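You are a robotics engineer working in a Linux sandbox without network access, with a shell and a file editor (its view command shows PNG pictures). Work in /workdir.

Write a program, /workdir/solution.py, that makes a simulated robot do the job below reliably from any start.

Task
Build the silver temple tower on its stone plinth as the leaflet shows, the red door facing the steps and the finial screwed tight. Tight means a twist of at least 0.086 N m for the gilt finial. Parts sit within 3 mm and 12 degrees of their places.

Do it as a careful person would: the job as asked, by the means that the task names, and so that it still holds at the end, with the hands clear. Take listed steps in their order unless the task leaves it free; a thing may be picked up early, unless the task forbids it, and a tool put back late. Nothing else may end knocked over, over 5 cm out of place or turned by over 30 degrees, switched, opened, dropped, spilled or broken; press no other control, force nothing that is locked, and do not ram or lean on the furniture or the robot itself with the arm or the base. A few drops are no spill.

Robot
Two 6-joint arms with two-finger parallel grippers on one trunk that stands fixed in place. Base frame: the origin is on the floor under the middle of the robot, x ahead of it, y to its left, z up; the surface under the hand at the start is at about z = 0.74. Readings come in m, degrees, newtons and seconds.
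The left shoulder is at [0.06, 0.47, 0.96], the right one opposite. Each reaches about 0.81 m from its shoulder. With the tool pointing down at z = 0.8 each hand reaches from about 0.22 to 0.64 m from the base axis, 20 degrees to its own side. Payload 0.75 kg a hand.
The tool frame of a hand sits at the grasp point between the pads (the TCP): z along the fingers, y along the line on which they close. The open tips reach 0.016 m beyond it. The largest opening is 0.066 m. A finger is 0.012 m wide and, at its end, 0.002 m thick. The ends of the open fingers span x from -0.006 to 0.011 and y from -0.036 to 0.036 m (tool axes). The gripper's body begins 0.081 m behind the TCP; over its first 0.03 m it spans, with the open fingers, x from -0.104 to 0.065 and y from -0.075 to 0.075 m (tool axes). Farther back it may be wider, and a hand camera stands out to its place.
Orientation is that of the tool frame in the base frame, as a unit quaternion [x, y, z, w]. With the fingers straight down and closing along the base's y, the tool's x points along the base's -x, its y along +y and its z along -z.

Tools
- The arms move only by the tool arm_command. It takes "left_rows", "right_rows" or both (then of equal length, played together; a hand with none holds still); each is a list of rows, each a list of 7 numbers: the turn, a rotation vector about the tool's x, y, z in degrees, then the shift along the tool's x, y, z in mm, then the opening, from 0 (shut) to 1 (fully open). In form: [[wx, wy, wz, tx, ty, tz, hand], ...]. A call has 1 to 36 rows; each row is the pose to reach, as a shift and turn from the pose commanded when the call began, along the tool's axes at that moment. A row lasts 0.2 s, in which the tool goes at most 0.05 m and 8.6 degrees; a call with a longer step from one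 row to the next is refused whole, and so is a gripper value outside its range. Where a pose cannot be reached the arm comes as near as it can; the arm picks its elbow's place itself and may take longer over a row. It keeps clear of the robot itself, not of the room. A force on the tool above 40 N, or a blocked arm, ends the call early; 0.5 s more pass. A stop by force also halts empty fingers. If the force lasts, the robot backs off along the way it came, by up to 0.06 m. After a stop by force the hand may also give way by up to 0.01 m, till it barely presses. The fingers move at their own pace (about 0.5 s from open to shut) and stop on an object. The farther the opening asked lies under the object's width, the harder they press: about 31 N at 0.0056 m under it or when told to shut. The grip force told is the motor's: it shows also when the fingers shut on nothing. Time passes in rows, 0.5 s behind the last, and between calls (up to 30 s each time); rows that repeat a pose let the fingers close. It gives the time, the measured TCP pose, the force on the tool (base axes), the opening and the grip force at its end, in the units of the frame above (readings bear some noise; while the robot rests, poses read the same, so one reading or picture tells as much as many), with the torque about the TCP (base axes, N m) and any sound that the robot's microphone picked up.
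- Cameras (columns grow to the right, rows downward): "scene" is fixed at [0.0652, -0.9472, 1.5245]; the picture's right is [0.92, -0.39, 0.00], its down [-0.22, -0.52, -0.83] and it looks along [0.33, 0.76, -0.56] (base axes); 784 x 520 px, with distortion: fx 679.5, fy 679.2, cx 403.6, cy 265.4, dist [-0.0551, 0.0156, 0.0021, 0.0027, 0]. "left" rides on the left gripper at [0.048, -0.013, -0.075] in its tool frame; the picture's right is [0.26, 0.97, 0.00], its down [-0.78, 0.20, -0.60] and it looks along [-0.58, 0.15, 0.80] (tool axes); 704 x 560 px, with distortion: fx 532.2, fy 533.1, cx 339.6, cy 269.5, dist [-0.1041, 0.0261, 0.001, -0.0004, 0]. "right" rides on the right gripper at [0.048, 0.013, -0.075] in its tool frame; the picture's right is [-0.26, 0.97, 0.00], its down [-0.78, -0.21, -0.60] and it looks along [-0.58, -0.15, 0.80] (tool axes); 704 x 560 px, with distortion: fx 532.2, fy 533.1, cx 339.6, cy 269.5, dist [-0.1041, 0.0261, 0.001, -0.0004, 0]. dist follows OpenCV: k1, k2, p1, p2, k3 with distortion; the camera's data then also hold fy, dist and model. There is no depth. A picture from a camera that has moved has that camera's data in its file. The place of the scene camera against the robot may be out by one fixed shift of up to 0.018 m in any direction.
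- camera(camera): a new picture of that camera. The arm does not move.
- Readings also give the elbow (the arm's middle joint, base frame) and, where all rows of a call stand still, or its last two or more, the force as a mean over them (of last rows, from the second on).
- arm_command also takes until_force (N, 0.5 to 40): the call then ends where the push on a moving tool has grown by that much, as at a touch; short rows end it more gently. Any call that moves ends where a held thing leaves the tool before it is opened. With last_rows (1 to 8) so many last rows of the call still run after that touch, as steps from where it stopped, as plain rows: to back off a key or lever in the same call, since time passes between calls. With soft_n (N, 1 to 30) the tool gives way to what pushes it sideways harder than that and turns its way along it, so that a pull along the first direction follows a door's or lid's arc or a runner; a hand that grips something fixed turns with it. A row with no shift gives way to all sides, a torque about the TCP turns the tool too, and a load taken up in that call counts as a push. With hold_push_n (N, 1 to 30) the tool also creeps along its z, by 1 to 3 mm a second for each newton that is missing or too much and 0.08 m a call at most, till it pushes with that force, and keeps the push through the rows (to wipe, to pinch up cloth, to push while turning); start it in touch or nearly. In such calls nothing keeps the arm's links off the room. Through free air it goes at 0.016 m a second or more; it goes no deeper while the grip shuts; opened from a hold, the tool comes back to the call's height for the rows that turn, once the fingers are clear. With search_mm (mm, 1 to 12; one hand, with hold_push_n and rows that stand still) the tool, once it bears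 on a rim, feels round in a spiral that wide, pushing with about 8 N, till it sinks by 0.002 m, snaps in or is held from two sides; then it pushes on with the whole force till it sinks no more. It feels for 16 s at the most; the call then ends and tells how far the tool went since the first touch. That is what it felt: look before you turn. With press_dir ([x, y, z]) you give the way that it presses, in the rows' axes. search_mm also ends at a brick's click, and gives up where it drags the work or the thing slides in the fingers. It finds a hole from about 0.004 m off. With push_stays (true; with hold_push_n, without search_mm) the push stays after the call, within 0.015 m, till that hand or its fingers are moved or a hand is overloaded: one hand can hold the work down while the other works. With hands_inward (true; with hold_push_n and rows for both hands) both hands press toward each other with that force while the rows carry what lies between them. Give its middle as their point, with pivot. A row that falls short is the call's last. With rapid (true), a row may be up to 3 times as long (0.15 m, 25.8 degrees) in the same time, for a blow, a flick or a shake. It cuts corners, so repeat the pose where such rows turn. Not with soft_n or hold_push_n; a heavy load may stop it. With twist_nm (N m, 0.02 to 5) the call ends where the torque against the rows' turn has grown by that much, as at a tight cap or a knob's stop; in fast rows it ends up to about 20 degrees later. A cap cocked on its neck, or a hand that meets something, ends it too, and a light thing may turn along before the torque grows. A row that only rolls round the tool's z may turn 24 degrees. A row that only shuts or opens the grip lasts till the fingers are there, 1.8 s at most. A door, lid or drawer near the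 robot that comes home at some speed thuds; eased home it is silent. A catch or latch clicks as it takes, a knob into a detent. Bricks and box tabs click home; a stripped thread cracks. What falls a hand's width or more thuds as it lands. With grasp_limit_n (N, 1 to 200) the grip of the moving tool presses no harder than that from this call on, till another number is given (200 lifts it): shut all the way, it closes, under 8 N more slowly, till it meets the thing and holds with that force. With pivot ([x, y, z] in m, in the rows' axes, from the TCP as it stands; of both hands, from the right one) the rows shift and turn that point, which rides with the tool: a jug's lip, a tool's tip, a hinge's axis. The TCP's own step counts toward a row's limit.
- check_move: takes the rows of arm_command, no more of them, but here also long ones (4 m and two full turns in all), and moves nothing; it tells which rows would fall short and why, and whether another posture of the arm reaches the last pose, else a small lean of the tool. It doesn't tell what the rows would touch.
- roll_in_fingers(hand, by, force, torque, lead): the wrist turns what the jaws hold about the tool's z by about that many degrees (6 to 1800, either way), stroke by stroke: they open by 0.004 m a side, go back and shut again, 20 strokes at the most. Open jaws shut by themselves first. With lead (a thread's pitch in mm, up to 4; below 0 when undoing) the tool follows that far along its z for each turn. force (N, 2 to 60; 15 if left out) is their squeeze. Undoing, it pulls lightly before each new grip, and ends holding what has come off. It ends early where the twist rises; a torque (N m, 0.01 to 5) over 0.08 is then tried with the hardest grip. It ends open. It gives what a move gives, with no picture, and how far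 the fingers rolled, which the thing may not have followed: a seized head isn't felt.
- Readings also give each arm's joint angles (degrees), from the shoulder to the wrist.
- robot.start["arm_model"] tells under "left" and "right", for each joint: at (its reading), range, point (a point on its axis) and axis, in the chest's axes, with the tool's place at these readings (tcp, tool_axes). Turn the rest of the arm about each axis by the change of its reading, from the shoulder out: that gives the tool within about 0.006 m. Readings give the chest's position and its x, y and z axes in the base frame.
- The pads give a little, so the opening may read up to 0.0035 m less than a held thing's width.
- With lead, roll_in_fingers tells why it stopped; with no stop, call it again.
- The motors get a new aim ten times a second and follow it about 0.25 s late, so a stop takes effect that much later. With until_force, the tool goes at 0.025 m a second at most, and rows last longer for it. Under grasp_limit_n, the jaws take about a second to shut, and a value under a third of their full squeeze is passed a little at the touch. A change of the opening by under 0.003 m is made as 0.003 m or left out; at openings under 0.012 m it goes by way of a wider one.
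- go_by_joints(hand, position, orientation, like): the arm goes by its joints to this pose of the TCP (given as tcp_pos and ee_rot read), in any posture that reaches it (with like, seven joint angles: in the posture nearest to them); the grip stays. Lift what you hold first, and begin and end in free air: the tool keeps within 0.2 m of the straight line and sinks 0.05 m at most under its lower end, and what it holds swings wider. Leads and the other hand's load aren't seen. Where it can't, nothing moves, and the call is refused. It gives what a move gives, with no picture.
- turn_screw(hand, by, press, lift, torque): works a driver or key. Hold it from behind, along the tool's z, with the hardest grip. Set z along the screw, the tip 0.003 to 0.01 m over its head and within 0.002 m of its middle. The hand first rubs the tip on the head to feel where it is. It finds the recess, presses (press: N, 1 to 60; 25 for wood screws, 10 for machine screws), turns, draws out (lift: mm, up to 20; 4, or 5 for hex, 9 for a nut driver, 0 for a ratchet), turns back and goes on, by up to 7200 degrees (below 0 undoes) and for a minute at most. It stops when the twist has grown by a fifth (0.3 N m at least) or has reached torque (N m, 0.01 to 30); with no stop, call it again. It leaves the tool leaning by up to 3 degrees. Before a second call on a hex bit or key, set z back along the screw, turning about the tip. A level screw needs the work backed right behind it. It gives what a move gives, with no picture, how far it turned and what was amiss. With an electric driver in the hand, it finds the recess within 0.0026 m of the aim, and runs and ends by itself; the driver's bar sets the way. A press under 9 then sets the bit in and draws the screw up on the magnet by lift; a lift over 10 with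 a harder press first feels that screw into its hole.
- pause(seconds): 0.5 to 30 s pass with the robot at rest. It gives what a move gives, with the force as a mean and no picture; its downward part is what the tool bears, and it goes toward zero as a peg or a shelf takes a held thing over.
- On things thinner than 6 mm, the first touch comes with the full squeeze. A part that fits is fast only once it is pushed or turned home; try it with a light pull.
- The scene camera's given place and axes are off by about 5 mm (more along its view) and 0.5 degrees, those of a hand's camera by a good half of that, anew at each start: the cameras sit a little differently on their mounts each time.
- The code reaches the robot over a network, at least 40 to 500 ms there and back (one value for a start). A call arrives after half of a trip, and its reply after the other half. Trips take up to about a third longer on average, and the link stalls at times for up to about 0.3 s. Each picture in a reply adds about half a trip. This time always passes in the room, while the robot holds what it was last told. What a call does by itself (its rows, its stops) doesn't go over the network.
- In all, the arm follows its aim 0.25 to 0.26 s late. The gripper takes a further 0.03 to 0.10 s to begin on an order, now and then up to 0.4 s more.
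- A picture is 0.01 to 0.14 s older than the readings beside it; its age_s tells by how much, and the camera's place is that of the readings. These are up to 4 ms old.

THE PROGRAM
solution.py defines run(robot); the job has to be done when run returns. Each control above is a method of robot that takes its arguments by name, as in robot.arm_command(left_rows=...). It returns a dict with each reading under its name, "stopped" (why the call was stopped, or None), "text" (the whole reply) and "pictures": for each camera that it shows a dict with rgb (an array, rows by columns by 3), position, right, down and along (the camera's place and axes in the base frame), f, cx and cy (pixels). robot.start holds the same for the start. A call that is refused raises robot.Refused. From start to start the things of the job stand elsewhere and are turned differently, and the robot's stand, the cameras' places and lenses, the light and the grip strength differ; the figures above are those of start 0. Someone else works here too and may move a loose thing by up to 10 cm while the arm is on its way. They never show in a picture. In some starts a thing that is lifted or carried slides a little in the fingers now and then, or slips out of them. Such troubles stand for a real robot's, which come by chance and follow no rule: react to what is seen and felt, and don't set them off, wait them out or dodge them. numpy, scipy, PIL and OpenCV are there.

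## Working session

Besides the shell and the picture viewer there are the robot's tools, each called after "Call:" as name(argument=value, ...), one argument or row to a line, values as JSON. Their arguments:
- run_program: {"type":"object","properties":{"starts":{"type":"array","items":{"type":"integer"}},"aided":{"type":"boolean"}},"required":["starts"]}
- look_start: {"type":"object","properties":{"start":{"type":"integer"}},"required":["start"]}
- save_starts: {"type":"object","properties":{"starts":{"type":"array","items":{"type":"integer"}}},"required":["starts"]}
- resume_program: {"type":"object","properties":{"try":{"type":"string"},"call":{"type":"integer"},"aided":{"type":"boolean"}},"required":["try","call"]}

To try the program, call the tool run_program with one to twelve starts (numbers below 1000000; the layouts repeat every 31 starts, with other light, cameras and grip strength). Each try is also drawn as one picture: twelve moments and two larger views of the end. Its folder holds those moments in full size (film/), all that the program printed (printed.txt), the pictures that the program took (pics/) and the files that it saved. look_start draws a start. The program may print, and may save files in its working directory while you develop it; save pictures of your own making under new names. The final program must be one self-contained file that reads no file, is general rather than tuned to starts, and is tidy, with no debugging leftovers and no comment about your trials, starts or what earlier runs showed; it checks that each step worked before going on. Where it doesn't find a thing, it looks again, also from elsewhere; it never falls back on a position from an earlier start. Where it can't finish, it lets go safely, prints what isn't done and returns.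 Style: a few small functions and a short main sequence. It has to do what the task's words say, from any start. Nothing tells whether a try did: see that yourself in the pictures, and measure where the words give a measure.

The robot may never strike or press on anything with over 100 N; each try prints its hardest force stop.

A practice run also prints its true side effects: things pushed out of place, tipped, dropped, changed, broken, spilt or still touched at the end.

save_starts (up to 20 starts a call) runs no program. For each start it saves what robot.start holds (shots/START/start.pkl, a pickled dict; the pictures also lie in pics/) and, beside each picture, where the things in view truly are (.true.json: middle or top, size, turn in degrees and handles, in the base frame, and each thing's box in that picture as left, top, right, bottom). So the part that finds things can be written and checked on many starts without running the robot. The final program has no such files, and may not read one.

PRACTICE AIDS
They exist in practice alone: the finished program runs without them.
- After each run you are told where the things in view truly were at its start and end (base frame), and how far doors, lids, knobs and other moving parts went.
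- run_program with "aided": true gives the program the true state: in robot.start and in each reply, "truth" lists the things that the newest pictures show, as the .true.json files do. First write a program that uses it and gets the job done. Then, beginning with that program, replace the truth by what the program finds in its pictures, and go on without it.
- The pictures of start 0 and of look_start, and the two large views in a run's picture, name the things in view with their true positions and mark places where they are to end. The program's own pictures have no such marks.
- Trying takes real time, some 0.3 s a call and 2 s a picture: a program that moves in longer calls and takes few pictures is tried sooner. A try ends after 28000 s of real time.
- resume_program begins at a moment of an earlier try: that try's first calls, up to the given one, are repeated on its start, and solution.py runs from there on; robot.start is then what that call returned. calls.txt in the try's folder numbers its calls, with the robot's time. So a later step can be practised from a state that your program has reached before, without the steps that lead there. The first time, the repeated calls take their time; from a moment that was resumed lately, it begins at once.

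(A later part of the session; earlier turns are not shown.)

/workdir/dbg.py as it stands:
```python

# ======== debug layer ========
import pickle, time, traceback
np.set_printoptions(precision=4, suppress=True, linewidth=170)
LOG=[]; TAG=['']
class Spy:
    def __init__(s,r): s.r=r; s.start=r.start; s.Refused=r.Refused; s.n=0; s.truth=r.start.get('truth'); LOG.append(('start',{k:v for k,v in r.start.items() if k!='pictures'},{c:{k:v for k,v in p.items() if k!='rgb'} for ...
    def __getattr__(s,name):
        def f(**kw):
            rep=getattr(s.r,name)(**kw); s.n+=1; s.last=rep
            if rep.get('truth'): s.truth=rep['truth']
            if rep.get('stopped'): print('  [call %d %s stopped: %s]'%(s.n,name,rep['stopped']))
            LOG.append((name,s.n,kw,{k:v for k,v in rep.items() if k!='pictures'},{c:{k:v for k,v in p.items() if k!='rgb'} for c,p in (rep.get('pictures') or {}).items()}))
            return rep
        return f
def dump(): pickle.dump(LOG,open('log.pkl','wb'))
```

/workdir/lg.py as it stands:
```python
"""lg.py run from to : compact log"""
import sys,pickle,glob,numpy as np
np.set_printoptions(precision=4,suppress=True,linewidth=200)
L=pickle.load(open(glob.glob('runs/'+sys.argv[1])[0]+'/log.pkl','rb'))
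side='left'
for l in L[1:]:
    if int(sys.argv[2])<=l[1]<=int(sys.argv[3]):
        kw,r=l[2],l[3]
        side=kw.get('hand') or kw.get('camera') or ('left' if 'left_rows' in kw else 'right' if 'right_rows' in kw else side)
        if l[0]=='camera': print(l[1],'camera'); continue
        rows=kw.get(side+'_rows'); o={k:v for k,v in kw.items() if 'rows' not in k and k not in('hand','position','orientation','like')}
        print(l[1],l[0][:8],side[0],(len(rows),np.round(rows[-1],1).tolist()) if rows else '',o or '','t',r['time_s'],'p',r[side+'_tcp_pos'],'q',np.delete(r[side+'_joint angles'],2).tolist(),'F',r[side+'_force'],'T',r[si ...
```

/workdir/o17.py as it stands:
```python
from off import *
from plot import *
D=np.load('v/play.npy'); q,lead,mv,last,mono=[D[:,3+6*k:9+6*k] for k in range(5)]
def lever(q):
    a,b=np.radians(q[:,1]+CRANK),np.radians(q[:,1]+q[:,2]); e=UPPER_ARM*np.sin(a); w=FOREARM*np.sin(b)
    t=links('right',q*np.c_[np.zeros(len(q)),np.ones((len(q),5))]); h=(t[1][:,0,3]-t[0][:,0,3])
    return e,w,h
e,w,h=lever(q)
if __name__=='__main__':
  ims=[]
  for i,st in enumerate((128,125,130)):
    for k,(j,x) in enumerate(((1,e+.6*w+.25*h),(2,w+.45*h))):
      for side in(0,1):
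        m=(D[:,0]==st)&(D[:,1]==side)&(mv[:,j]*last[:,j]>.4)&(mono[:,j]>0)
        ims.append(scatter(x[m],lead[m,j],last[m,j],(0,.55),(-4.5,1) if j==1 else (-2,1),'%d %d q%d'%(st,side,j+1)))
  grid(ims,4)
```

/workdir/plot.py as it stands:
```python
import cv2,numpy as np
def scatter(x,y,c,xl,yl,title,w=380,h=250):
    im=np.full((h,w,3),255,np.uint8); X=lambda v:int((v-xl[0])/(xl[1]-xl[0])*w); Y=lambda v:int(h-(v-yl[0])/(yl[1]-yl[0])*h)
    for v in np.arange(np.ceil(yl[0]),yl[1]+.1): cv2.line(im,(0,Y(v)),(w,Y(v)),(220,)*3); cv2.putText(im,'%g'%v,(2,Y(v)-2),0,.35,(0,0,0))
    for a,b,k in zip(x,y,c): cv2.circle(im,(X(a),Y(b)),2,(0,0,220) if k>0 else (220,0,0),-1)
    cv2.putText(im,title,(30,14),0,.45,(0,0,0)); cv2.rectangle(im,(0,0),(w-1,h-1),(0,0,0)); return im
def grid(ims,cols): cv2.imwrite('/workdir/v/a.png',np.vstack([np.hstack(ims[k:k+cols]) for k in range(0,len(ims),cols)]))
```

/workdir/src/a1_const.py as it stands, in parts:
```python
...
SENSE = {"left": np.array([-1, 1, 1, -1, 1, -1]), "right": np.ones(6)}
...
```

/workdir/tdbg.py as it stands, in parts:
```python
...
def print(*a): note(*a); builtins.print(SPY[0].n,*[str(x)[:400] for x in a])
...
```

View /workdir/v/a.png

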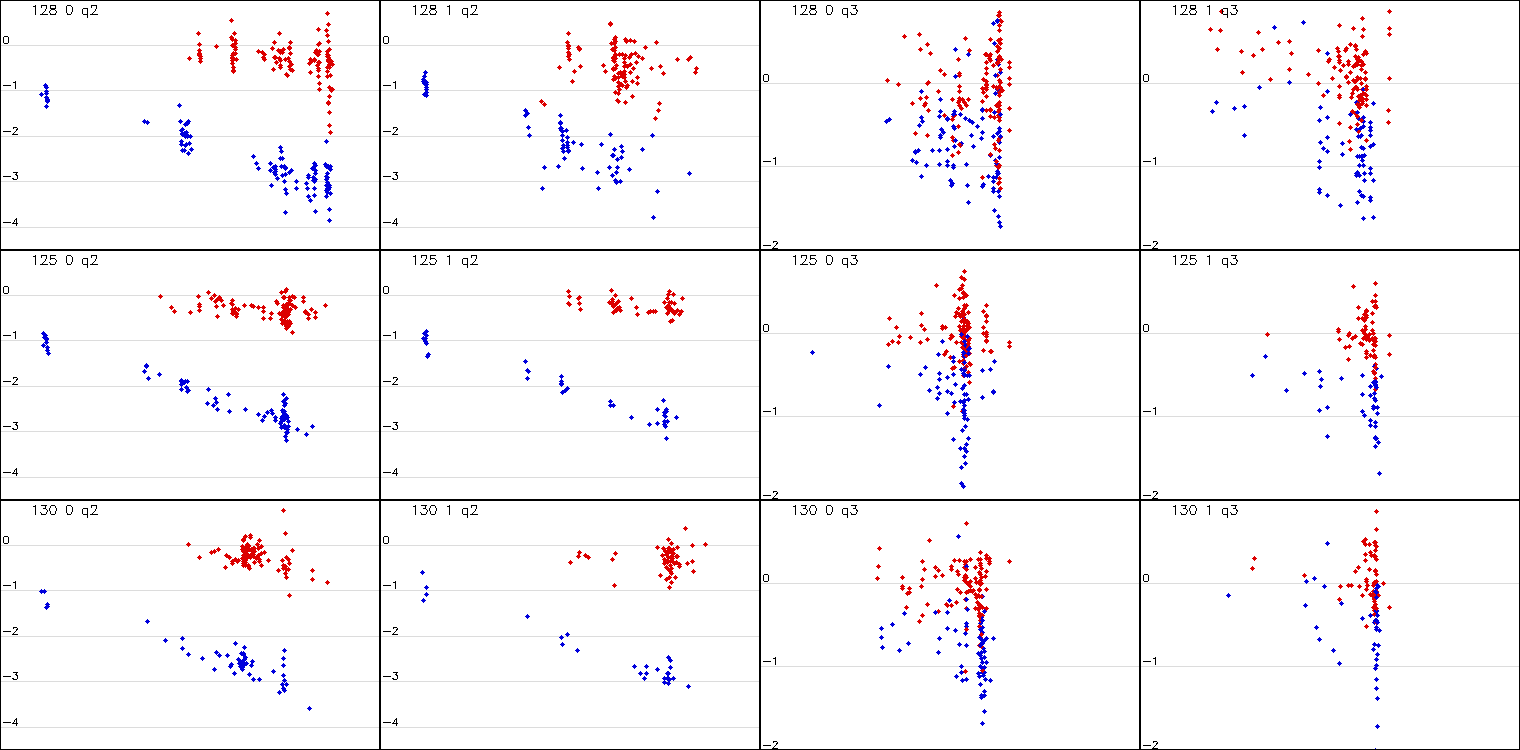

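```bash
cd /workdir; cat > o18.py <<'E'
from o17 import *
sg=np.where(D[:,1:2]>0,1,SENSE['left']); Q,LD,LS,MV=q*sg,lead*sg,last*sg,mv*sg
e,w,h=lever(Q)
def fit(X,y):
    W=np.ones(len(y))
    for _ in range(8): c=np.linalg.lstsq(X*W[:,None],y*W,rcond=None)[0]; r=y-X@c; W=1/np.sqrt(1+(r/.25)**2)
    return c.round(2),(1.48*np.median(abs(r))).round(3),r.std().round(3)
for j in range(6):
  for s in(-1,1):
    for lo,hi in((.15,1),(1,5),(5,400)):
        m=(MV[:,j]*s>lo)&(MV[:,j]*s<hi)&(mono[:,j]>0)&(LS[:,j]==s); one=np.ones(len(e))
        if m.sum()>30: print('q%d'%(j+1),s,lo,m.sum(),'const',*fit(one[m,None],LD[m,j]),'lev',*fit(np.c_[one,e,w,h][m],LD[m,j]),'+senses',*fit(np.c_[one,e,w,h,np.delete(LS,j,1)][m],LD[m,j])[j in (0,3,5) or 0:])
E
python3 o18.py
```

```text
q1 -1 0.15 423 const [-0.1] 0.099 0.118 lev [-0.02 -0.24 -0.1   0.14] 0.099 0.117 +senses 0.092 0.114
q1 -1 1 117 const [-0.14] 0.106 0.196 lev [-0.2   0.23  0.03  0.16] 0.104 0.193 +senses 0.104 0.192
q1 -1 5 666 const [-0.15] 0.134 0.177 lev [ 0.04  0.09 -0.68 -0.04] 0.132 0.176 +senses 0.127 0.175
q1 1 0.15 451 const [0.08] 0.116 0.142 lev [ 0.08  0.21 -0.22  0.19] 0.112 0.141 +senses 0.112 0.14
q1 1 1 227 const [0.15] 0.108 0.17 lev [ 0.29 -0.15 -0.44  0.26] 0.117 0.166 +senses 0.118 0.165
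q1 1 5 659 const [0.15] 0.127 0.17 lev [ 0.25 -0.32 -0.19 -0.26] 0.127 0.165 +senses 0.122 0.164
q2 -1 0.15 409 const [-2.62] 0.39 0.37 lev [-0.82 -5.   -2.4  -2.02] 0.235 0.282 +senses [-0.81 -4.91 -2.45 -2.01  0.   -0.05  0.   -0.01 -0.04] 0.23 0.277
q2 -1 1 195 const [-2.52] 0.417 0.521 lev [-0.39 -5.49 -3.85 -1.47] 0.192 0.229 +senses [-0.33 -5.64 -3.96 -1.68  0.01 -0.02 -0.01  0.02  0.02] 0.192 0.226
q2 -1 5 1085 const [-2.07] 0.618 0.649 lev [-0.79 -5.21 -2.48 -1.2 ] 0.199 0.216 +senses [-0.81 -5.28 -2.34 -1.21 -0.   -0.03  0.   -0.    0.  ] 0.195 0.215
q2 1 0.15 701 const [-0.27] 0.196 0.233 lev [ 0.27 -1.17 -1.14  0.09] 0.182 0.223 +senses [ 0.28 -1.1  -1.26  0.01  0.02  0.    0.03 -0.02  0.03] 0.191 0.221
q2 1 1 814 const [-0.26] 0.21 0.24 lev [ 0.2  -1.62 -0.39 -0.19] 0.184 0.225 +senses [ 0.2  -1.45 -0.54 -0.25  0.01  0.03  0.01 -0.    0.02] 0.18 0.224
q2 1 5 973 const [-0.25] 0.209 0.266 lev [ 0.27 -1.66 -0.83 -0.05] 0.185 0.249 +senses [ 0.28 -1.67 -0.85  0.    0.    0.01  0.    0.01 -0.01] 0.185 0.249
q3 -1 0.15 793 const [-0.7] 0.3 0.32 lev [-0.37  0.36 -1.42 -0.64] 0.281 0.308 +senses [-0.31  0.25 -1.48 -0.59 -0.01 -0.09  0.   -0.05 -0.02] 0.27 0.301
q3 -1 1 261 const [-0.67] 0.401 0.443 lev [-0.1   0.63 -2.48 -0.38] 0.37 0.432 +senses [-0.17  0.88 -2.27 -0.49  0.   -0.07  0.01 -0.06  0.02] 0.384 0.426
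q3 -1 5 764 const [-0.81] 0.389 0.508 lev [ 0.11 -0.16 -2.94 -1.2 ] 0.36 0.501 +senses [ 0.14 -0.03 -2.94 -1.44 -0.03 -0.04 -0.01 -0.05  0.01] 0.361 0.502
q3 1 0.15 883 const [0.] 0.294 0.334 lev [ 0.34 -0.08 -1.25  0.09] 0.278 0.33 +senses [ 0.35  0.01 -1.51 -0.05  0.   -0.03  0.03 -0.09  0.05] 0.27 0.321
q3 1 1 1037 const [-0.02] 0.248 0.301 lev [ 0.26 -0.21 -0.94  0.02] 0.251 0.298 +senses [ 0.25 -0.46 -0.86 -0.1  -0.    0.01 -0.01 -0.04  0.02] 0.247 0.294
q3 1 5 755 const [0.02] 0.279 0.318 lev [ 0.14 -0.09 -0.32 -0.29] 0.276 0.318 +senses [ 0.5  -0.05 -1.97 -0.4   0.01 -0.12 -0.01 -0.01 -0.  ] 0.267 0.314
q4 -1 0.15 732 const [-0.18] 0.247 0.264 lev [-0.16  0.34 -0.32 -0.14] 0.237 0.264 +senses 0.221 0.25
q4 -1 1 673 const [-0.09] 0.283 0.288 lev [-0.25  0.27  0.4   0.1 ] 0.268 0.288 +senses 0.27 0.282
q4 -1 5 731 const [-0.22] 0.251 0.278 lev [ 0.1   0.39 -1.47  1.52] 0.224 0.262 +senses 0.212 0.251
q4 1 0.15 694 const [0.11] 0.243 0.252 lev [ 0.03  0.5  -0.11  0.09] 0.239 0.251 +senses 0.228 0.243
q4 1 1 559 const [0.08] 0.298 0.314 lev [ 0.1   0.25 -0.21 -0.24] 0.292 0.314 +senses 0.25 0.299
q4 1 5 747 const [0.22] 0.264 0.312 lev [-0.02 -0.08  1.05 -1.51] 0.23 0.3 +senses 0.211 0.295
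q5 -1 0.15 680 const [-0.17] 0.241 0.286 lev [-0.3   0.01  0.62 -0.8 ] 0.238 0.283 +senses [-0.3  -0.07  0.72 -0.86 -0.   -0.04 -0.03 -0.02 -0.05] 0.244 0.28
q5 -1 1 1421 const [-0.18] 0.261 0.272 lev [-0.14 -0.03 -0.09 -0.18] 0.262 0.272 +senses [-0.18 -0.04 -0.   -0.16 -0.    0.02 -0.   -0.01 -0.01] 0.264 0.272
q5 -1 5 846 const [-0.21] 0.238 0.265 lev [-0.14  0.37 -0.32 -0.4 ] 0.233 0.258 +senses [-0.14  0.26 -0.24 -0.46  0.    0.02 -0.01 -0.   -0.01] 0.233 0.257
q5 1 0.15 564 const [0.15] 0.238 0.244 lev [ 0.19 -0.02 -0.02 -0.65] 0.244 0.24 +senses [ 0.21  0.01 -0.14 -0.7  -0.01  0.06 -0.02  0.01  0.01] 0.226 0.236
q5 1 1 277 const [0.2] 0.285 0.31 lev [ 0.31  0.04 -0.2  -1.26] 0.301 0.308 +senses [ 0.3   0.14 -0.22 -1.14  0.01  0.01  0.03  0.02  0.02] 0.274 0.307
q5 1 5 819 const [0.19] 0.233 0.292 lev [ 0.08  0.27  0.31 -0.56] 0.23 0.286 +senses [ 0.1   0.25  0.24 -0.6  -0.01 -0.    0.    0.   -0.01] 0.229 0.285
q6 -1 0.15 559 const [-0.16] 0.227 0.236 lev [-0.25 -0.25  0.5   0.07] 0.219 0.234 +senses 0.216 0.231
q6 -1 1 612 const [-0.1] 0.276 0.299 lev [ 0.22 -0.79 -0.62  0.4 ] 0.264 0.295 +senses 0.263 0.295
q6 -1 5 1012 const [-0.17] 0.278 0.335 lev [-0.03  0.   -0.45 -0.41] 0.275 0.333 +senses 0.267 0.332
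q6 1 0.15 478 const [0.15] 0.232 0.267 lev [ 0.29 -0.16 -0.42  0.31] 0.227 0.263 +senses 0.224 0.258
q6 1 1 800 const [0.11] 0.289 0.297 lev [-0.12  0.28  0.83 -1.19] 0.273 0.292 +senses 0.272 0.292
q6 1 5 982 const [0.16] 0.252 0.305 lev [-0.04 -0.23  0.76  0.17] 0.246 0.303 +senses 0.249 0.302
```

```bash
cd /workdir; python3 lg.py 025_start129 84 91 | cut -c1-250;  python3 lg.py 025_start129 594 598 | cut -c1-250; python3 lg.py 025_start129 645 648 | cut -c1-250; python3 lg.py 025_start128 871 872 | cut -c1-250;  awk '$1>=60 && $1<=92' runs/025_start129/notes.txt | cut -c1-120; awk '$1>=505 && $1<=520' runs/025_start125/notes.txt | cut -c1-120; python3 lg.py 025_start125 510 517 | cut -c1-250
```

```text
84 camera
85 arm_comm r (5, [-0.4, 1.1, -0.6, 20.8, -26.3, -10.5, 0.0])  t 192.3 p [0.3796, 0.1131, 0.9796] q [55.1, 50.4, 32.8, 22.6, 68.1, 137.2] F [-17.6, -24.5, -7.2] T [0.23, -0.2, -0.21] op 0.0574 20.5  stopped in row 3 (right hand): the force on the too
86 go_by_jo r   t 193.1 p [0.38, 0.1127, 0.9803] q [55.1, 50.4, 32.6, 22.5, 68.4, 137.2] F [-5.3, -8.6, -3.1] T [-0.04, 0.15, 0.1] op 0.0574 20.7    
87 arm_comm r (12, [-0.5, 1.3, -0.2, 13.8, -9.1, -10.8, 0.0])  t 195.6 p [0.3752, 0.116, 0.9792] q [55.6, 50.0, 33.7, 22.9, 67.3, 137.3] F [-2.6, -4.4, -2.6] T [0.1, -0.03, -0.04] op 0.0574 20.7  stopped in row 10 (right hand): the force on the tool 
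88 go_by_jo r   t 196.5 p [0.3754, 0.1153, 0.9798] q [55.5, 50.1, 33.5, 22.8, 67.7, 137.4] F [-17.3, -23.5, -8.2] T [0.31, -0.07, -0.1] op 0.0574 20.8    
89 arm_comm r (16, [-0.7, 0.9, -0.2, 11.5, -5.0, -12.8, 0.0])  t 199.6 p [0.3741, 0.1162, 0.9788] q [55.7, 49.7, 34.5, 22.6, 66.8, 137.4] F [7.0, 10.4, 2.7] T [-0.17, 0.27, 0.11] op 0.0574 21.0  stopped in row 13 (right hand): the force on the tool p
90 go_by_jo l   t 200.4 p [0.3044, 0.4482, 1.1406] q [4.9, -36.5, 110.4, 0.3, 80.0, -0.3] F [0.5, -0.8, -10.4] T [0.07, -0.29, 0.02] op 0.0657 0.0    
91 arm_comm l (3, [-0.0, 0.0, 0.0, -0.0, -0.0, -0.0, 1.0])  t 201.7 p [0.3045, 0.4482, 1.1411] q [4.9, -36.5, 110.3, 0.3, 80.0, -0.3] F [1.0, 1.6, -5.2] T [0.04, -0.03, -0.04] op 0.0657 0.1    
594 camera
595 arm_comm r (8, [-0.9, 1.8, -0.7, -59.8, 39.6, -60.1, 0.0])  t 1153.5 p [0.395, 0.0773, 0.9813] q [52.5, 46.4, 38.4, 21.0, 70.8, 135.1] F [-21.9, -27.9, -8.8] T [0.31, -0.12, -0.09] op 0.0357 21.1  stopped in row 3 (right hand): the force on the t
596 go_by_jo r   t 1154.3 p [0.3949, 0.0782, 0.9815] q [52.6, 46.4, 38.5, 21.0, 70.6, 135.1] F [3.9, 4.1, 1.0] T [0.0, 0.02, -0.04] op 0.0357 20.9    
597 arm_comm r (15, [-0.8, 1.4, -0.6, -48.3, 33.2, -46.8, 0.0])  t 1156.7 p [0.3974, 0.0744, 0.987] q [52.2, 45.1, 40.0, 21.1, 69.9, 134.7] F [-21.4, -26.9, -9.0] T [0.32, -0.11, -0.09] op 0.0357 20.4  stopped in row 9 (right hand): the force on the 
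598 go_by_jo r   t 1157.5 p [0.397, 0.0746, 0.9871] q [52.2, 45.1, 39.9, 21.0, 70.0, 134.7] F [2.7, 3.0, 2.1] T [-0.23, 0.21, 0.07] op 0.0357 20.8    
645 camera
646 arm_comm r (6, [-1.2, 1.4, -0.8, 35.6, -35.0, 1.9, 0.0])  t 1233.6 p [0.4054, 0.0623, 0.9824] q [51.0, 45.6, 39.2, 20.6, 72.4, 133.7] F [-18.6, -22.0, -8.1] T [0.32, -0.14, -0.08] op 0.019 21.2  stopped in row 6 (right hand): the force on the too
647 go_by_jo r   t 1234.5 p [0.4054, 0.0624, 0.9825] q [51.0, 45.6, 39.2, 20.6, 72.5, 133.7] F [-2.6, -4.0, -1.5] T [0.03, -0.07, -0.03] op 0.019 21.2    
648 arm_comm r (13, [-1.0, 1.1, -0.2, 6.2, -0.6, -10.2, 0.0])  t 1237.7 p [0.4064, 0.0625, 0.9828] q [50.8, 45.3, 40.0, 21.0, 71.6, 133.4] F [24.3, 28.5, 5.8] T [-0.2, 0.3, 0.15] op 0.019 20.6    
871 arm_comm l (4, [-1.2, -1.6, -0.6, -15.4, 1.3, 21.0, 0.0])  t 1904.0 p [0.4298, -0.0991, 0.9901] q [51.0, 51.3, 30.6, 22.9, 65.2, 135.0] F [-15.4, 17.3, -3.4] T [0.0, -0.05, 0.08] op 0.0187 27.9    
872 arm_comm l (4, [1.4, 1.1, 0.8, 12.8, -1.6, -20.3, 0.0])  t 1905.5 p [0.4286, -0.0965, 0.9836] q [51.1, 50.2, 33.6, 22.9, 63.7, 134.7] F [-5.7, 4.9, -1.3] T [0.24, 0.04, -0.06] op 0.0187 27.8  stopped in row 4 (left hand): the force on the tool pa
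  63 refit plinth [0.1 4.1 0.  0.  0.  0.1] 0.63
  63 MOVE terrace right tilt 40 0 [ 0.61  -0.027  0.747] -> [0.409 0.069 0.768]
  68 refit terrace [-0.1  0.4  0.   0.   0.   0.1] 1.75
  76 at grasp [ 0.7  0.   0.1 -0.   0.2  0. ]
  79 held [ 1.1 -0.2  1.1 -0.  -0.4  0. ] 1.54
  84 held [-0.   0.   0.  -0.   0.1 -0. ] 1.47
  85   [call 85 arm_command stopped: stopped in row 3 (right hand): the force on the tool passed its limit at 40 N (the 
  87   [call 87 arm_command stopped: stopped in row 10 (right hand): the force on the tool passed its limit at 40 N (the
  89   [call 89 arm_command stopped: stopped in row 13 (right hand): the force on the tool passed its limit at 40 N (the
  89 Trying again, as stopped in row 13 (right hand): the force on the tool passed its limit at 40 N (the readings are f
 508 sink 0.2 [-1.1  0.1 -2.1 -0.2  0.2 -0.2]
 509 sink 0.172 [-0.4  0.1 -0.2 -0.1 -0.  -0.3]
 510 sink 0.144 [-0.3 -0.  -0.7 -0.1  0.1 -0.2]
 511 sink 0.116 [-0.5  0.3  0.5  0.1  0.3 -0.2]
 516 refit plinth [-0.6 -0.2  0.   0.   0.   0.1] 0.48
 516 sits spacer [ 1.2  0.6 -0.2  0.   0.  -0.9] 0.52
 516 MOVE medium roof left tilt 37 0 [0.476 0.184 0.748] -> [0.39  0.049 0.868]
 516 Trying again, as no clear way for the left arm.
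510 arm_comm l (7, [-0.1, -0.1, 0.1, -18.5, -0.2, 21.4, 0.0])  t 1019.4 p [0.3802, 0.0331, 0.9015] q [67.4, 42.5, 64.1, -40.6, 79.4, -75.5] F [1.8, -3.2, 5.2] T [0.32, 0.14, 0.28] op 0.0188 29.9    
511 arm_comm l (7, [-0.1, -0.1, 0.1, -18.5, -0.3, 21.4, 0.0])  t 1021.5 p [0.3804, 0.0326, 0.8744] q [67.4, 44.4, 66.0, -41.3, 76.4, -72.9] F [1.0, -3.9, 7.4] T [0.3, 0.13, 0.29] op 0.0188 30.3    
512 arm_comm l (3, [0.0, -0.0, 0.0, -0.0, 0.0, 0.0, 0.5])  t 1023.0 p [0.3799, 0.0334, 0.8706] q [67.5, 44.9, 66.0, -41.2, 76.4, -73.0] F [-6.2, 18.3, 1.5] T [-0.33, -0.08, -0.25] op 0.0339 0.4    
513 arm_comm l (11, [-1.4, -0.3, -2.9, 109.0, -2.4, -126.7, 0.5])  t 1025.9 p [0.3793, 0.0354, 1.0147] q [67.4, 38.2, 50.1, -39.8, 93.6, -86.8] F [0.3, -0.1, -7.7] T [-0.35, -0.04, -0.32] op 0.0339 0.2    
514 arm_comm l (3, [-0.0, -0.0, 0.0, -0.0, 0.0, 0.0, 1.0])  t 1027.4 p [0.3797, 0.035, 1.0209] q [67.3, 38.1, 49.0, -39.7, 94.3, -87.0] F [-2.8, 7.6, -7.7] T [-0.31, -0.25, -0.26] op 0.0658 0.1    
515 arm_comm l (8, [1.5, 12.5, 1.6, -69.9, -12.9, -48.3, 1.0])  t 1029.8 p [0.3003, 0.009, 1.0299] q [79.4, 40.7, 48.5, -51.0, 103.0, -79.1] F [-1.0, 10.0, 0.3] T [-0.28, 0.08, -0.39] op 0.0658 0.0    
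516 camera
517 go_by_jo l   t 1031.8 p [0.3, 0.0092, 1.0289] q [79.4, 40.7, 48.6, -51.1, 103.0, -78.9] F [0.9, -5.9, -0.5] T [-0.04, 0.03, -0.07] op 0.0658 0.0    
```

```bash
cd /workdir; ls; wc -l src/*.py; cat build.sh; cat res.sh; cat tdbg.py; cat ed.py
```

```text
__pycache__
an1.py
an2.py
an3.py
base.py
build.sh
cal.pkl
calpics.pkl
cam.py
col.py
dbg.py
e1.py
e2.py
e3.py
e4.py
e_1.py
e_2.py
ed.py
exp.py
fing.py
ground
lg.py
lint.py
meas.py
mont.py
notes.txt
o1.py
o10.py
o11.py
o12.py
o13.py
o14.py
o15.py
o16.py
o17.py
o18.py
o2.py
o3.py
o4.py
o5.py
o6.py
o7.py
o8.py
o9.py
off.py
optsurvey.py
pics
plantest.py
plot.py
pnp.pkl
ps.sh
pt.sh
res.sh
rows.pkl
runs
shots
show.py
solution.py
src
src_ctx2
st.py
start0
sv.pkl
t1.py
t2.py
t3.py
t4.py
t5.py
tdbg.py
tr.py
tt.py
v
vis1.py
x1.py
x2.py
x3.py
x4.py
x5.py
x6.py
   15 src/a0_head.py
   26 src/a1_const.py
   78 src/b1_geom.py
   22 src/b2_hand.py
  176 src/c_arm.py
   91 src/d_calib.py
   81 src/e_shape.py
  133 src/f_bench.py
  198 src/g_survey.py
  113 src/h_plan.py
   70 src/i_moves.py
   86 src/j_tower.py
   55 src/k_finial.py
   86 src/l_plinth.py
  104 src/z_main.py
 1334 total
#!/bin/bash
# no args: final build (debug lines with note( are stripped); with args: debug build
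cd /workdir; export LC_ALL=C
if [ -z "$1" ]; then cat src/*.py | grep -v '^ *note(' > solution.py; else cat src/*.py dbg.py "$@" > solution.py; fi
python3 lint.py solution.py && wc -l solution.py
#!/bin/bash
# res.sh RUN CALL [file defining resumed(B,extra)] : debug build that goes on from a checkpoint
cd /workdir; python3 -c "
import pickle,base64;S=pickle.load(open('runs/$1/states.pkl','rb'));k=max(c for c in S if c<=$2);print('call',k);open('v/resume.py','w').write('RESUME=%r\ndef resumed(B,extra): work(B)\n'%base64.b64encode(pickle.dumps(S[k])))"
./build.sh tdbg.py v/resume.py $3
import base64
import builtins
NOTES=open('notes.txt','w')
def note(*a): builtins.print('%4d'%SPY[0].n,*a,file=NOTES,flush=True)
def print(*a): note(*a); builtins.print(SPY[0].n,*[str(x)[:400] for x in a])
SPY=[]; STATES={}; RESUME=None; KINDS={k.name:k for k in TOWER+[FINIAL]}
def pack(t): return t and (t.shape.name,t.pose,t.door_known)
def unpack(t): return t and Thing(KINDS[t[0]],t[1],t[2])
def checkpoint(B,extra=None):
    s={k:v for k,v in vars(B).items() if k not in('robot','arms','things','todo')}
    if B.ground is not None: s['ground']=__import__('zlib').compress(B.ground.tobytes())
    STATES[SPY[0].n]=copy.deepcopy(dict(bench=s,things=[pack(t) for t in B.things],todo=len(B.todo),extra=extra,arms=[{k:(pack(v) if k=='held' else v) for k,v in vars(a).items() if k!='robot'} for a in B.arms]))
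def restore(robot,S):
    B=Bench.__new__(Bench); vars(B).update(S['bench']); B.robot=robot; B.things=[unpack(t) for t in S['things']]; B.todo=(TOWER+[FINIAL])[13-S['todo']:]; B.arms=[]
    if B.ground is not None: B.ground=np.frombuffer(__import__('zlib').decompress(B.ground),np.float32).reshape(PLANE.shape[:2]).copy()
    for d in S['arms']:
        a=Arm.__new__(Arm); vars(a).update(d); a.held=unpack(a.held); a.robot=robot; B.arms.append(a)
    return B
_advance=advance
def advance(B): checkpoint(B); _advance(B)
_run=run
def run(robot):
    robot=Spy(robot); SPY.append(robot)
    try:
        if RESUME: S=pickle.loads(base64.b64decode(RESUME)); resumed(restore(robot,S),S['extra'])
        else: _run(robot)
    except Exception as e: print('CRASH',traceback.format_exc(limit=-3))
    finally: robot.camera(camera='scene'); dump(); pickle.dump(STATES,open('states.pkl','wb'))
def sub(f,a,b):
    f='/workdir/'+(f if '/' in f or f.endswith('.py') else [g for g in __import__('glob').glob('src/'+f+'*.py')][0]); s=open(f).read(); assert s.count(a)==1,(f,a,s.count(a)); open(f,'w').write(s.replace(a,b))
def cut(f,a,b,new):
    """replace from marker a up to (not including) marker b (None = end)"""
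    f=__import__('glob').glob('/workdir/src/'+f+'*.py')[0]; s=open(f).read(); assert s.count(a)==1,(f,a,s.count(a)); i=s.index(a); j=s.index(b,i+1) if b else len(s); open(f,'w').write(s[:i]+new+s[j:])
```

```bash
cd /workdir; cat src/a0_head.py src/a1_const.py src/b1_geom.py src/b2_hand.py src/c_arm.py
```

```text
"""Builds the silver temple tower: threads each part onto the plinth's rod, then screws the finial on.

Lengths are in metres, angles in degrees, poses are 4x4 matrices in the base frame. The arms'
readings are some degrees out, so each arm is first calibrated on the holes of the parts.
"""
import copy
import itertools
from dataclasses import dataclass, replace

import cv2
import numpy as np
from numpy.linalg import inv, norm
from scipy.optimize import least_squares, linear_sum_assignment
from scipy.spatial.transform import Rotation

TABLE = 0.74

# The arms: link lengths, joint senses and limits, and the joint poses for surveying and resting.
UPPER_ARM, FOREARM, HAND, CRANK = 0.30594, 0.3, 0.2, 11.31
SENSE = {"left": np.array([-1, 1, 1, -1, 1, -1]), "right": np.ones(6)}
LOWEST, HIGHEST = np.array([-60, -95, 26, -160, 15, -173]), np.array([125, 68.5, 160, 160, 123, 173])
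REST = np.array([5, -35, 110, 0, 80, 0.0])
SURVEY = np.array([[30, 3, 81, 5, 73, 153], [66, 16, 69, -1, 69, 136], [-9, -5, 103, 53, 82, 76],
                   [53, 14, 79, 5, 113, 32], [30, 23, 64, 29, 111, 7], [60, 7, 76, -30, 102, -98],
                   [25, 2, 86, -27, 77, -99], [51, 17, 85, -47, 63, -119], [63, -2, 97, -33, 42, -144.0]])
# How far out the readings may be: six joints, the shoulder's shift and lean, the camera's shift and turn.
DOUBT = np.r_[1, 1, 1, 3, 1.5, 3, [0.004] * 3, 0.4, 0.4, 0.002, 0.002, 0.004, [0.25] * 3]

WIDEST = 0.066
HOLE = 0.007
UP = np.array([0, 0, 1.0])
CELL = 0.002
SLACK = np.array([0.03, 0.08, 0.06, 0.12, 0.1, 0.2])
HOVER = 0.06
ABOVE = 0.24
CRISP = 0.1
TABLE_TILTS, ROD_TILTS, RIGHTING_TILTS = (15, 0, 30, 40, -20, 46, -48), (37, 40, 33), (42, -46)
REACH = 0.545
STAND_FRONT, STAND_BOTTOM, STAND_TOP = 0.176, 0.775, 0.833
TRACE = 0.0005
STROKE, GRIP_HEIGHT, AJAR, BEARING, TIGHT = 336, 0.229, 0.038, 0.04, 0.086

# ---------------------------------------------------------------- poses and kinematics

def spin(axis, degrees):
    """Turn about the axis 0, 1 or 2; an array of angles gives an array of poses."""
    angle = np.radians(degrees)
    i, j = (axis + 1) % 3, (axis + 2) % 3
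    pose = np.zeros(np.shape(angle) + (4, 4)) + np.eye(4)
    pose[..., i, i] = pose[..., j, j] = np.cos(angle)
    pose[..., j, i], pose[..., i, j] = np.sin(angle), -np.sin(angle)
    return pose


def shift(x=0.0, y=0.0, z=0.0):
    pose = np.zeros(np.broadcast(x, y, z).shape + (4, 4)) + np.eye(4)
    pose[..., 0, 3], pose[..., 1, 3], pose[..., 2, 3] = x, y, z
    return pose


def nudge(six):
    """Pose from a shift and a rotation vector; an array of those gives an array of poses."""
    six = np.asarray(six, float)
    pose = np.zeros(six.shape[:-1] + (4, 4)) + np.eye(4)
    pose[..., :3, 3], pose[..., :3, :3] = six[..., :3], Rotation.from_rotvec(np.radians(six[..., 3:])).as_matrix()
    return pose


def between(a, b):
    """Shift and rotation vector that lead from pose a to pose b, along a's axes."""
    step = inv(a) @ b
    return np.r_[step[:3, 3], Rotation.from_matrix(step[:3, :3]).as_rotvec(degrees=True)]


def carry(pose, points):
    return np.asarray(points) @ np.swapaxes(pose[..., :3, :3], -1, -2) + pose[..., None, :3, 3]


def standing(x, y, yaw, z=TABLE):
    return shift(x, y, z) @ spin(2, yaw)


def yaw_of(pose):
    return np.degrees(np.arctan2(pose[1, 0], pose[0, 0]))


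def wrap(degrees, period=360):
    return (degrees + period / 2) % period - period / 2


def pointing(azimuth, tilt):
    """Tool turn with level pads; with a tilt above 0 the fingers lean toward the azimuth, camera on top."""
    return spin(2, azimuth) @ spin(0, 180) @ spin(1, tilt)


def links(side, joints):
    """Poses of the forearm's end and of the tool, relative to the shoulder."""
    q = np.moveaxis(np.asarray(joints) * SENSE[side], -1, 0)
    wrist = (spin(2, q[0]) @ spin(1, q[1] + CRANK) @ shift(z=UPPER_ARM)
             @ spin(1, q[2] - CRANK) @ shift(z=FOREARM))
    return wrist, wrist @ spin(2, q[3]) @ spin(1, q[4]) @ spin(2, q[5]) @ shift(z=HAND)


def solve(side, tool):
    """Joint angles for tool poses relative to the shoulder; out of reach the elbow comes out straight."""
    x, y, z = np.moveaxis((tool @ [0, 0, -HAND, 1])[..., :3], -1, 0)
    far, odd = norm([x, y, z], axis=0), UPPER_ARM ** 2 - FOREARM ** 2
    waist, line = np.degrees([np.arctan2(y, x), np.arctan2(np.hypot(x, y), z)])
    cosines = [(far ** 2 + odd) / (2 * UPPER_ARM * far), (far ** 2 - odd) / (2 * FOREARM * far)]
    up, down = np.degrees(np.arccos(np.clip(cosines, -1, 1)))
    m = np.moveaxis(spin(1, -line - down) @ spin(2, -waist) @ tool, (-2, -1), (0, 1))
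    wrist = np.arctan2(m[1, 2], m[0, 2]), np.arccos(np.clip(m[2, 2], -1, 1)), np.arctan2(m[2, 1], -m[2, 0])
    return np.stack([waist, line - up - CRANK, up + down + CRANK, *np.degrees(wrist)], -1) * SENSE[side]


def leeway(joints):
    """How far the joints are from their nearest limit; a straight elbow is shunned twice as widely."""
    return np.minimum((joints - LOWEST) * [1, 1, 0.5, 1, 1, 1], HIGHEST - joints).min(-1)


def box_points(low, high, spacing=0.015):
    """Points on the faces of a box."""
    axes = [np.linspace(a, b, int((b - a) / spacing) + 2) for a, b in zip(low, high)]
    points = np.array(list(itertools.product(*axes)))
    return points[((points == low) | (points == high)).any(1)]


def fingers(opening):
    """Points on the two fingers, in the tool frame."""
    back = np.linspace(0, 0.08, 13)
    return np.array([[(0.003 + x * (0.006 + 0.24 * b), side * (opening / 2 + thick * (0.003 + 0.2 * b)), 0.016 - b)
                      for b in back for x in (-1, 0, 1) for thick in (0, 1)] for side in (-1, 1)])


GRIPPER = np.vstack([box_points((-0.03, -0.075, -0.115), (0.035, 0.075, -0.081)),
                     box_points((-0.094, -0.024, -0.127), (-0.03, 0.024, -0.1)),
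                     box_points((-0.104, -0.024, -0.135), (-0.1, 0.024, -0.127)),
                     box_points((0.045, -0.022, -0.092), (0.066, 0.022, -0.072)),
                     box_points((-0.035, -0.035, -0.235), (0.035, 0.035, -0.115), 0.025)])
SLEEVE = box_points((-0.035, -0.04, -0.28), (0.035, 0.04, 0), 0.03)


# ---------------------------------------------------------------- arms and cameras

class Mishap(Exception):
    """A step that did not work out and has to be tried afresh."""


def camera_pose(picture):
    pose = shift(*picture["position"])
    pose[:3, :3] = Rotation.from_matrix(np.c_[picture["right"], picture["down"], picture["along"]]).as_matrix()
    return pose


class Arm:
    """One arm, driven in joint space, with its calibration and the play of its joints."""

    def __init__(self, robot, side):
        self.robot, self.side = robot, side
        self.shoulder = shift(*np.add(robot.start["chest position"], robot.start["arm_model"][side]["point"][1]))
        self.fault = np.zeros(len(DOUBT))
        self.play = np.array([[-0.2, -1.9, -0.6, -0.3, -0.2, -0.3], [0.2, -0.2, 0.0, 0.3, 0.3, 0.3]])
        self.grip, self.held, self.origin = WIDEST, None, None
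        self.mount = inv(self.read(robot.start)) @ camera_pose(robot.start["pictures"][side])
        self.aim = self.goal = self.joints

    def read(self, reply):
        pose = links(self.side, np.delete(reply[f"{self.side}_joint angles"], 2))[1]
        pose[:3, 3] = reply[f"{self.side}_tcp_pos"]
        self.joints = solve(self.side, inv(self.shoulder) @ pose)
        self.opening = reply[f"{self.side}_opening"]
        return pose

    def root(self):
        return self.shoulder @ nudge(np.r_[self.fault[6:11], 0])

    def tool(self, joints=None):
        """True pose of the tool at these joint readings."""
        return self.root() @ links(self.side, (self.joints if joints is None else joints) + self.fault[:6])[1]

    def camera(self, joints=None):
        return self.tool(joints) @ self.mount @ nudge(self.fault[11:])

    def joints_for(self, pose):
        return solve(self.side, inv(self.root()) @ pose) - self.fault[:6]

    def look(self):
        return View(self, self.robot.camera(camera=self.side)["pictures"][self.side])

    def send(self, aims, **options):
        """Plays one row for each set of joint angles."""
        here = links(self.side, self.aim)[1]
        steps = [between(here, pose) for pose in links(self.side, aims)[1]]
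        rows = [np.r_[step[3:], step[:3] * 1000, min(self.grip / WIDEST, 1)].tolist() for step in steps]
        reply = self.robot.arm_command(**{f"{self.side}_rows": rows}, **options)
        self.read(reply)
        self.aim = aims[-1]
        if reply["stopped"]:
            self.aim = self.goal = self.joints
            raise Mishap(reply["stopped"])
        return reply

    def anchor(self):
        """Commands the present pose outright, so that later rows count from a known one."""
        self.goal, self.aim = self.joints, self.joints + self.play.mean(0)
        pose = self.shoulder @ links(self.side, self.aim)[1]
        self.read(self.robot.go_by_joints(
            hand=self.side, position=pose[:3, 3].tolist(), like=np.insert(self.aim, 2, 0).tolist(),
            orientation=Rotation.from_matrix(pose[:3, :3]).as_quat().tolist()))

    def run_through(self, aims, retries=2):
        """Plays any number of rows. With the elbow nearly straight, mere friction can read as a stopping force."""
        try:
            for first in range(0, len(aims), 20):
                self.send(aims[first:first + 20])
        except Mishap as stop:
            if not retries or self.joints[2] > 60 or "force" not in str(stop):
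                raise
            self.anchor()
            rest = aims[abs(aims - self.aim).max(1).argmin():]
            self.run_through(np.vstack([self.rows_between(self.aim, rest[0], 0.003), rest, rest[-1:]]), retries - 1)

    def follow(self, path, stride=0.04, learn=False):
        """Runs through joint positions, leading each joint by its play, which is learnt on the way."""
        aims, here, lead, sense = [self.aim], self.joints, self.aim - self.joints, np.full(6, -1)
        for joints in path:
            moving = abs(joints - here) > SLACK
            sense = np.where(moving, joints > here, sense)
            lead = np.where(moving, self.play[sense, range(6)], lead)
            here = np.where(moving, joints, here)
            aims += list(self.rows_between(aims[-1], here + lead, stride))
        self.run_through(np.array(aims[1:] + aims[-1:] * 3))
        self.goal = path[-1]
        for joint in np.flatnonzero((sense >= 0) & learn):
            self.play[sense[joint], joint] += np.clip(here[joint] - self.joints[joint], -0.3, 0.3) * 0.7

    def roll(self, joints, step):
        """Rolls the wrist in such steps, the other joints in the middle of their play; gives the torque against it."""
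        rolls = np.linspace(self.aim[5], joints[5], int(abs(joints[5] - self.aim[5]) / step) + 2)
        others = (joints + self.play.mean(0))[:5]
        reply = self.send(np.array([np.r_[others, roll] for roll in np.r_[rolls, rolls[-1]]]))
        self.goal = joints
        return -links(self.side, self.joints)[1][:3, 2] @ reply[f"{self.side}_wrist_torque"]

    def rows_between(self, start, end, stride):
        for count in itertools.count(1):
            aims = np.linspace(start, end, count + 1)
            poses = links(self.side, aims)[1]
            steps = inv(poses[:-1]) @ poses[1:]
            turns = Rotation.from_matrix(steps[:, :3, :3]).magnitude()
            if norm(steps[:, :3, 3], axis=1).max() < stride and np.degrees(turns.max()) < 8.3:
                return aims[1:]

    def line(self, start, end, stride=0.012):
        """Joint positions along a straight way between two poses."""
        step = between(start, end)
        count = int(max(norm(step[:3]) / stride, norm(step[3:]) / 5)) + 1
        return self.joints_for(start @ nudge(np.linspace(0, step, count + 1)[1:]))

    def glide(self, pose, stride=0.012):
        self.follow(self.line(self.tool(self.goal), pose, stride))

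    def settle(self, pose, tolerance=0.0005, tries=6):
        """Corrects until the tool stands over the pose."""
        for _ in range(tries):
            error = pose[:3, 3] - self.tool()[:3, 3]
            if norm(error * [1, 1, 0.5]) < tolerance:
                break
            self.follow([self.joints_for(pose)], learn=True)

    def set_grip(self, width, **options):
        self.grip = width
        self.send(np.array([self.aim] * 3), **options)


class View:
    """A picture of a hand's camera; its pose follows the arm's calibration."""

    def __init__(self, arm, picture):
        self.arm, self.rgb, self.dist = arm, picture["rgb"], np.array(picture["dist"], float)
        self.matrix = np.array([[picture["f"], 0, picture["cx"]], [0, picture["fy"], picture["cy"]], [0, 0, 1]])
        self.joints = solve(arm.side, inv(arm.shoulder) @ camera_pose(picture) @ inv(arm.mount))
        self.tones = cv2.GaussianBlur(np.log(self.rgb + np.float32(25)), (0, 0), 0.9)
        self.place()
        self.open = np.pad(np.ones(np.subtract(self.rgb.shape[:2], 8), np.float32), 4)
        for finger in carry(arm.tool(self.joints), fingers(arm.opening)):
            self.hide(finger)

    def hide(self, points):
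        """Leaves out the part of the picture that a body with these corners covers."""
        points = carry(inv(self.pose), points)
        pixels = (points / points[:, 2:] @ self.matrix.T)[points[:, 2] > 0.02, :2]
        cv2.fillConvexPoly(self.open, cv2.convexHull(pixels.astype(np.int32)), 0)

    def place(self):
        self.pose = self.arm.camera(self.joints)
        self.eye = self.pose[:3, 3]

    def project(self, points):
        """Pixels of points in the base frame; those far outside the picture get negative ones."""
        x, y, z = np.moveaxis((points - self.eye) @ self.pose[:3, :3], -1, 0)
        behind = np.hypot(x, y) > 1.1 * z
        x, y = x / np.maximum(z, 1e-3), y / np.maximum(z, 1e-3)
        (k1, k2, p1, p2, k3), r = self.dist, x * x + y * y
        gain = 1 + r * (k1 + r * (k2 + r * k3)) + 2 * (p1 * y + p2 * x)
        pixels = np.stack([x * gain + p2 * r, y * gain + p1 * r], -1) * self.matrix.diagonal()[:2]
        return np.where(behind[..., None], -99.0, pixels + self.matrix[:2, 2])

    def shows(self, point):
        return sample(self.open, self.project(point)) > 0.5

    def cast(self, pixels, z):
        """Points at the height z that these pixels show."""
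        flat = cv2.undistortPoints(np.reshape(pixels, (-1, 1, 2)).astype(float), self.matrix, self.dist)[:, 0]
        rays = np.c_[flat, np.ones(len(flat))] @ self.pose[:3, :3].T
        return self.eye + rays * ((z - self.eye[2]) / rays[:, 2])[:, None]
```

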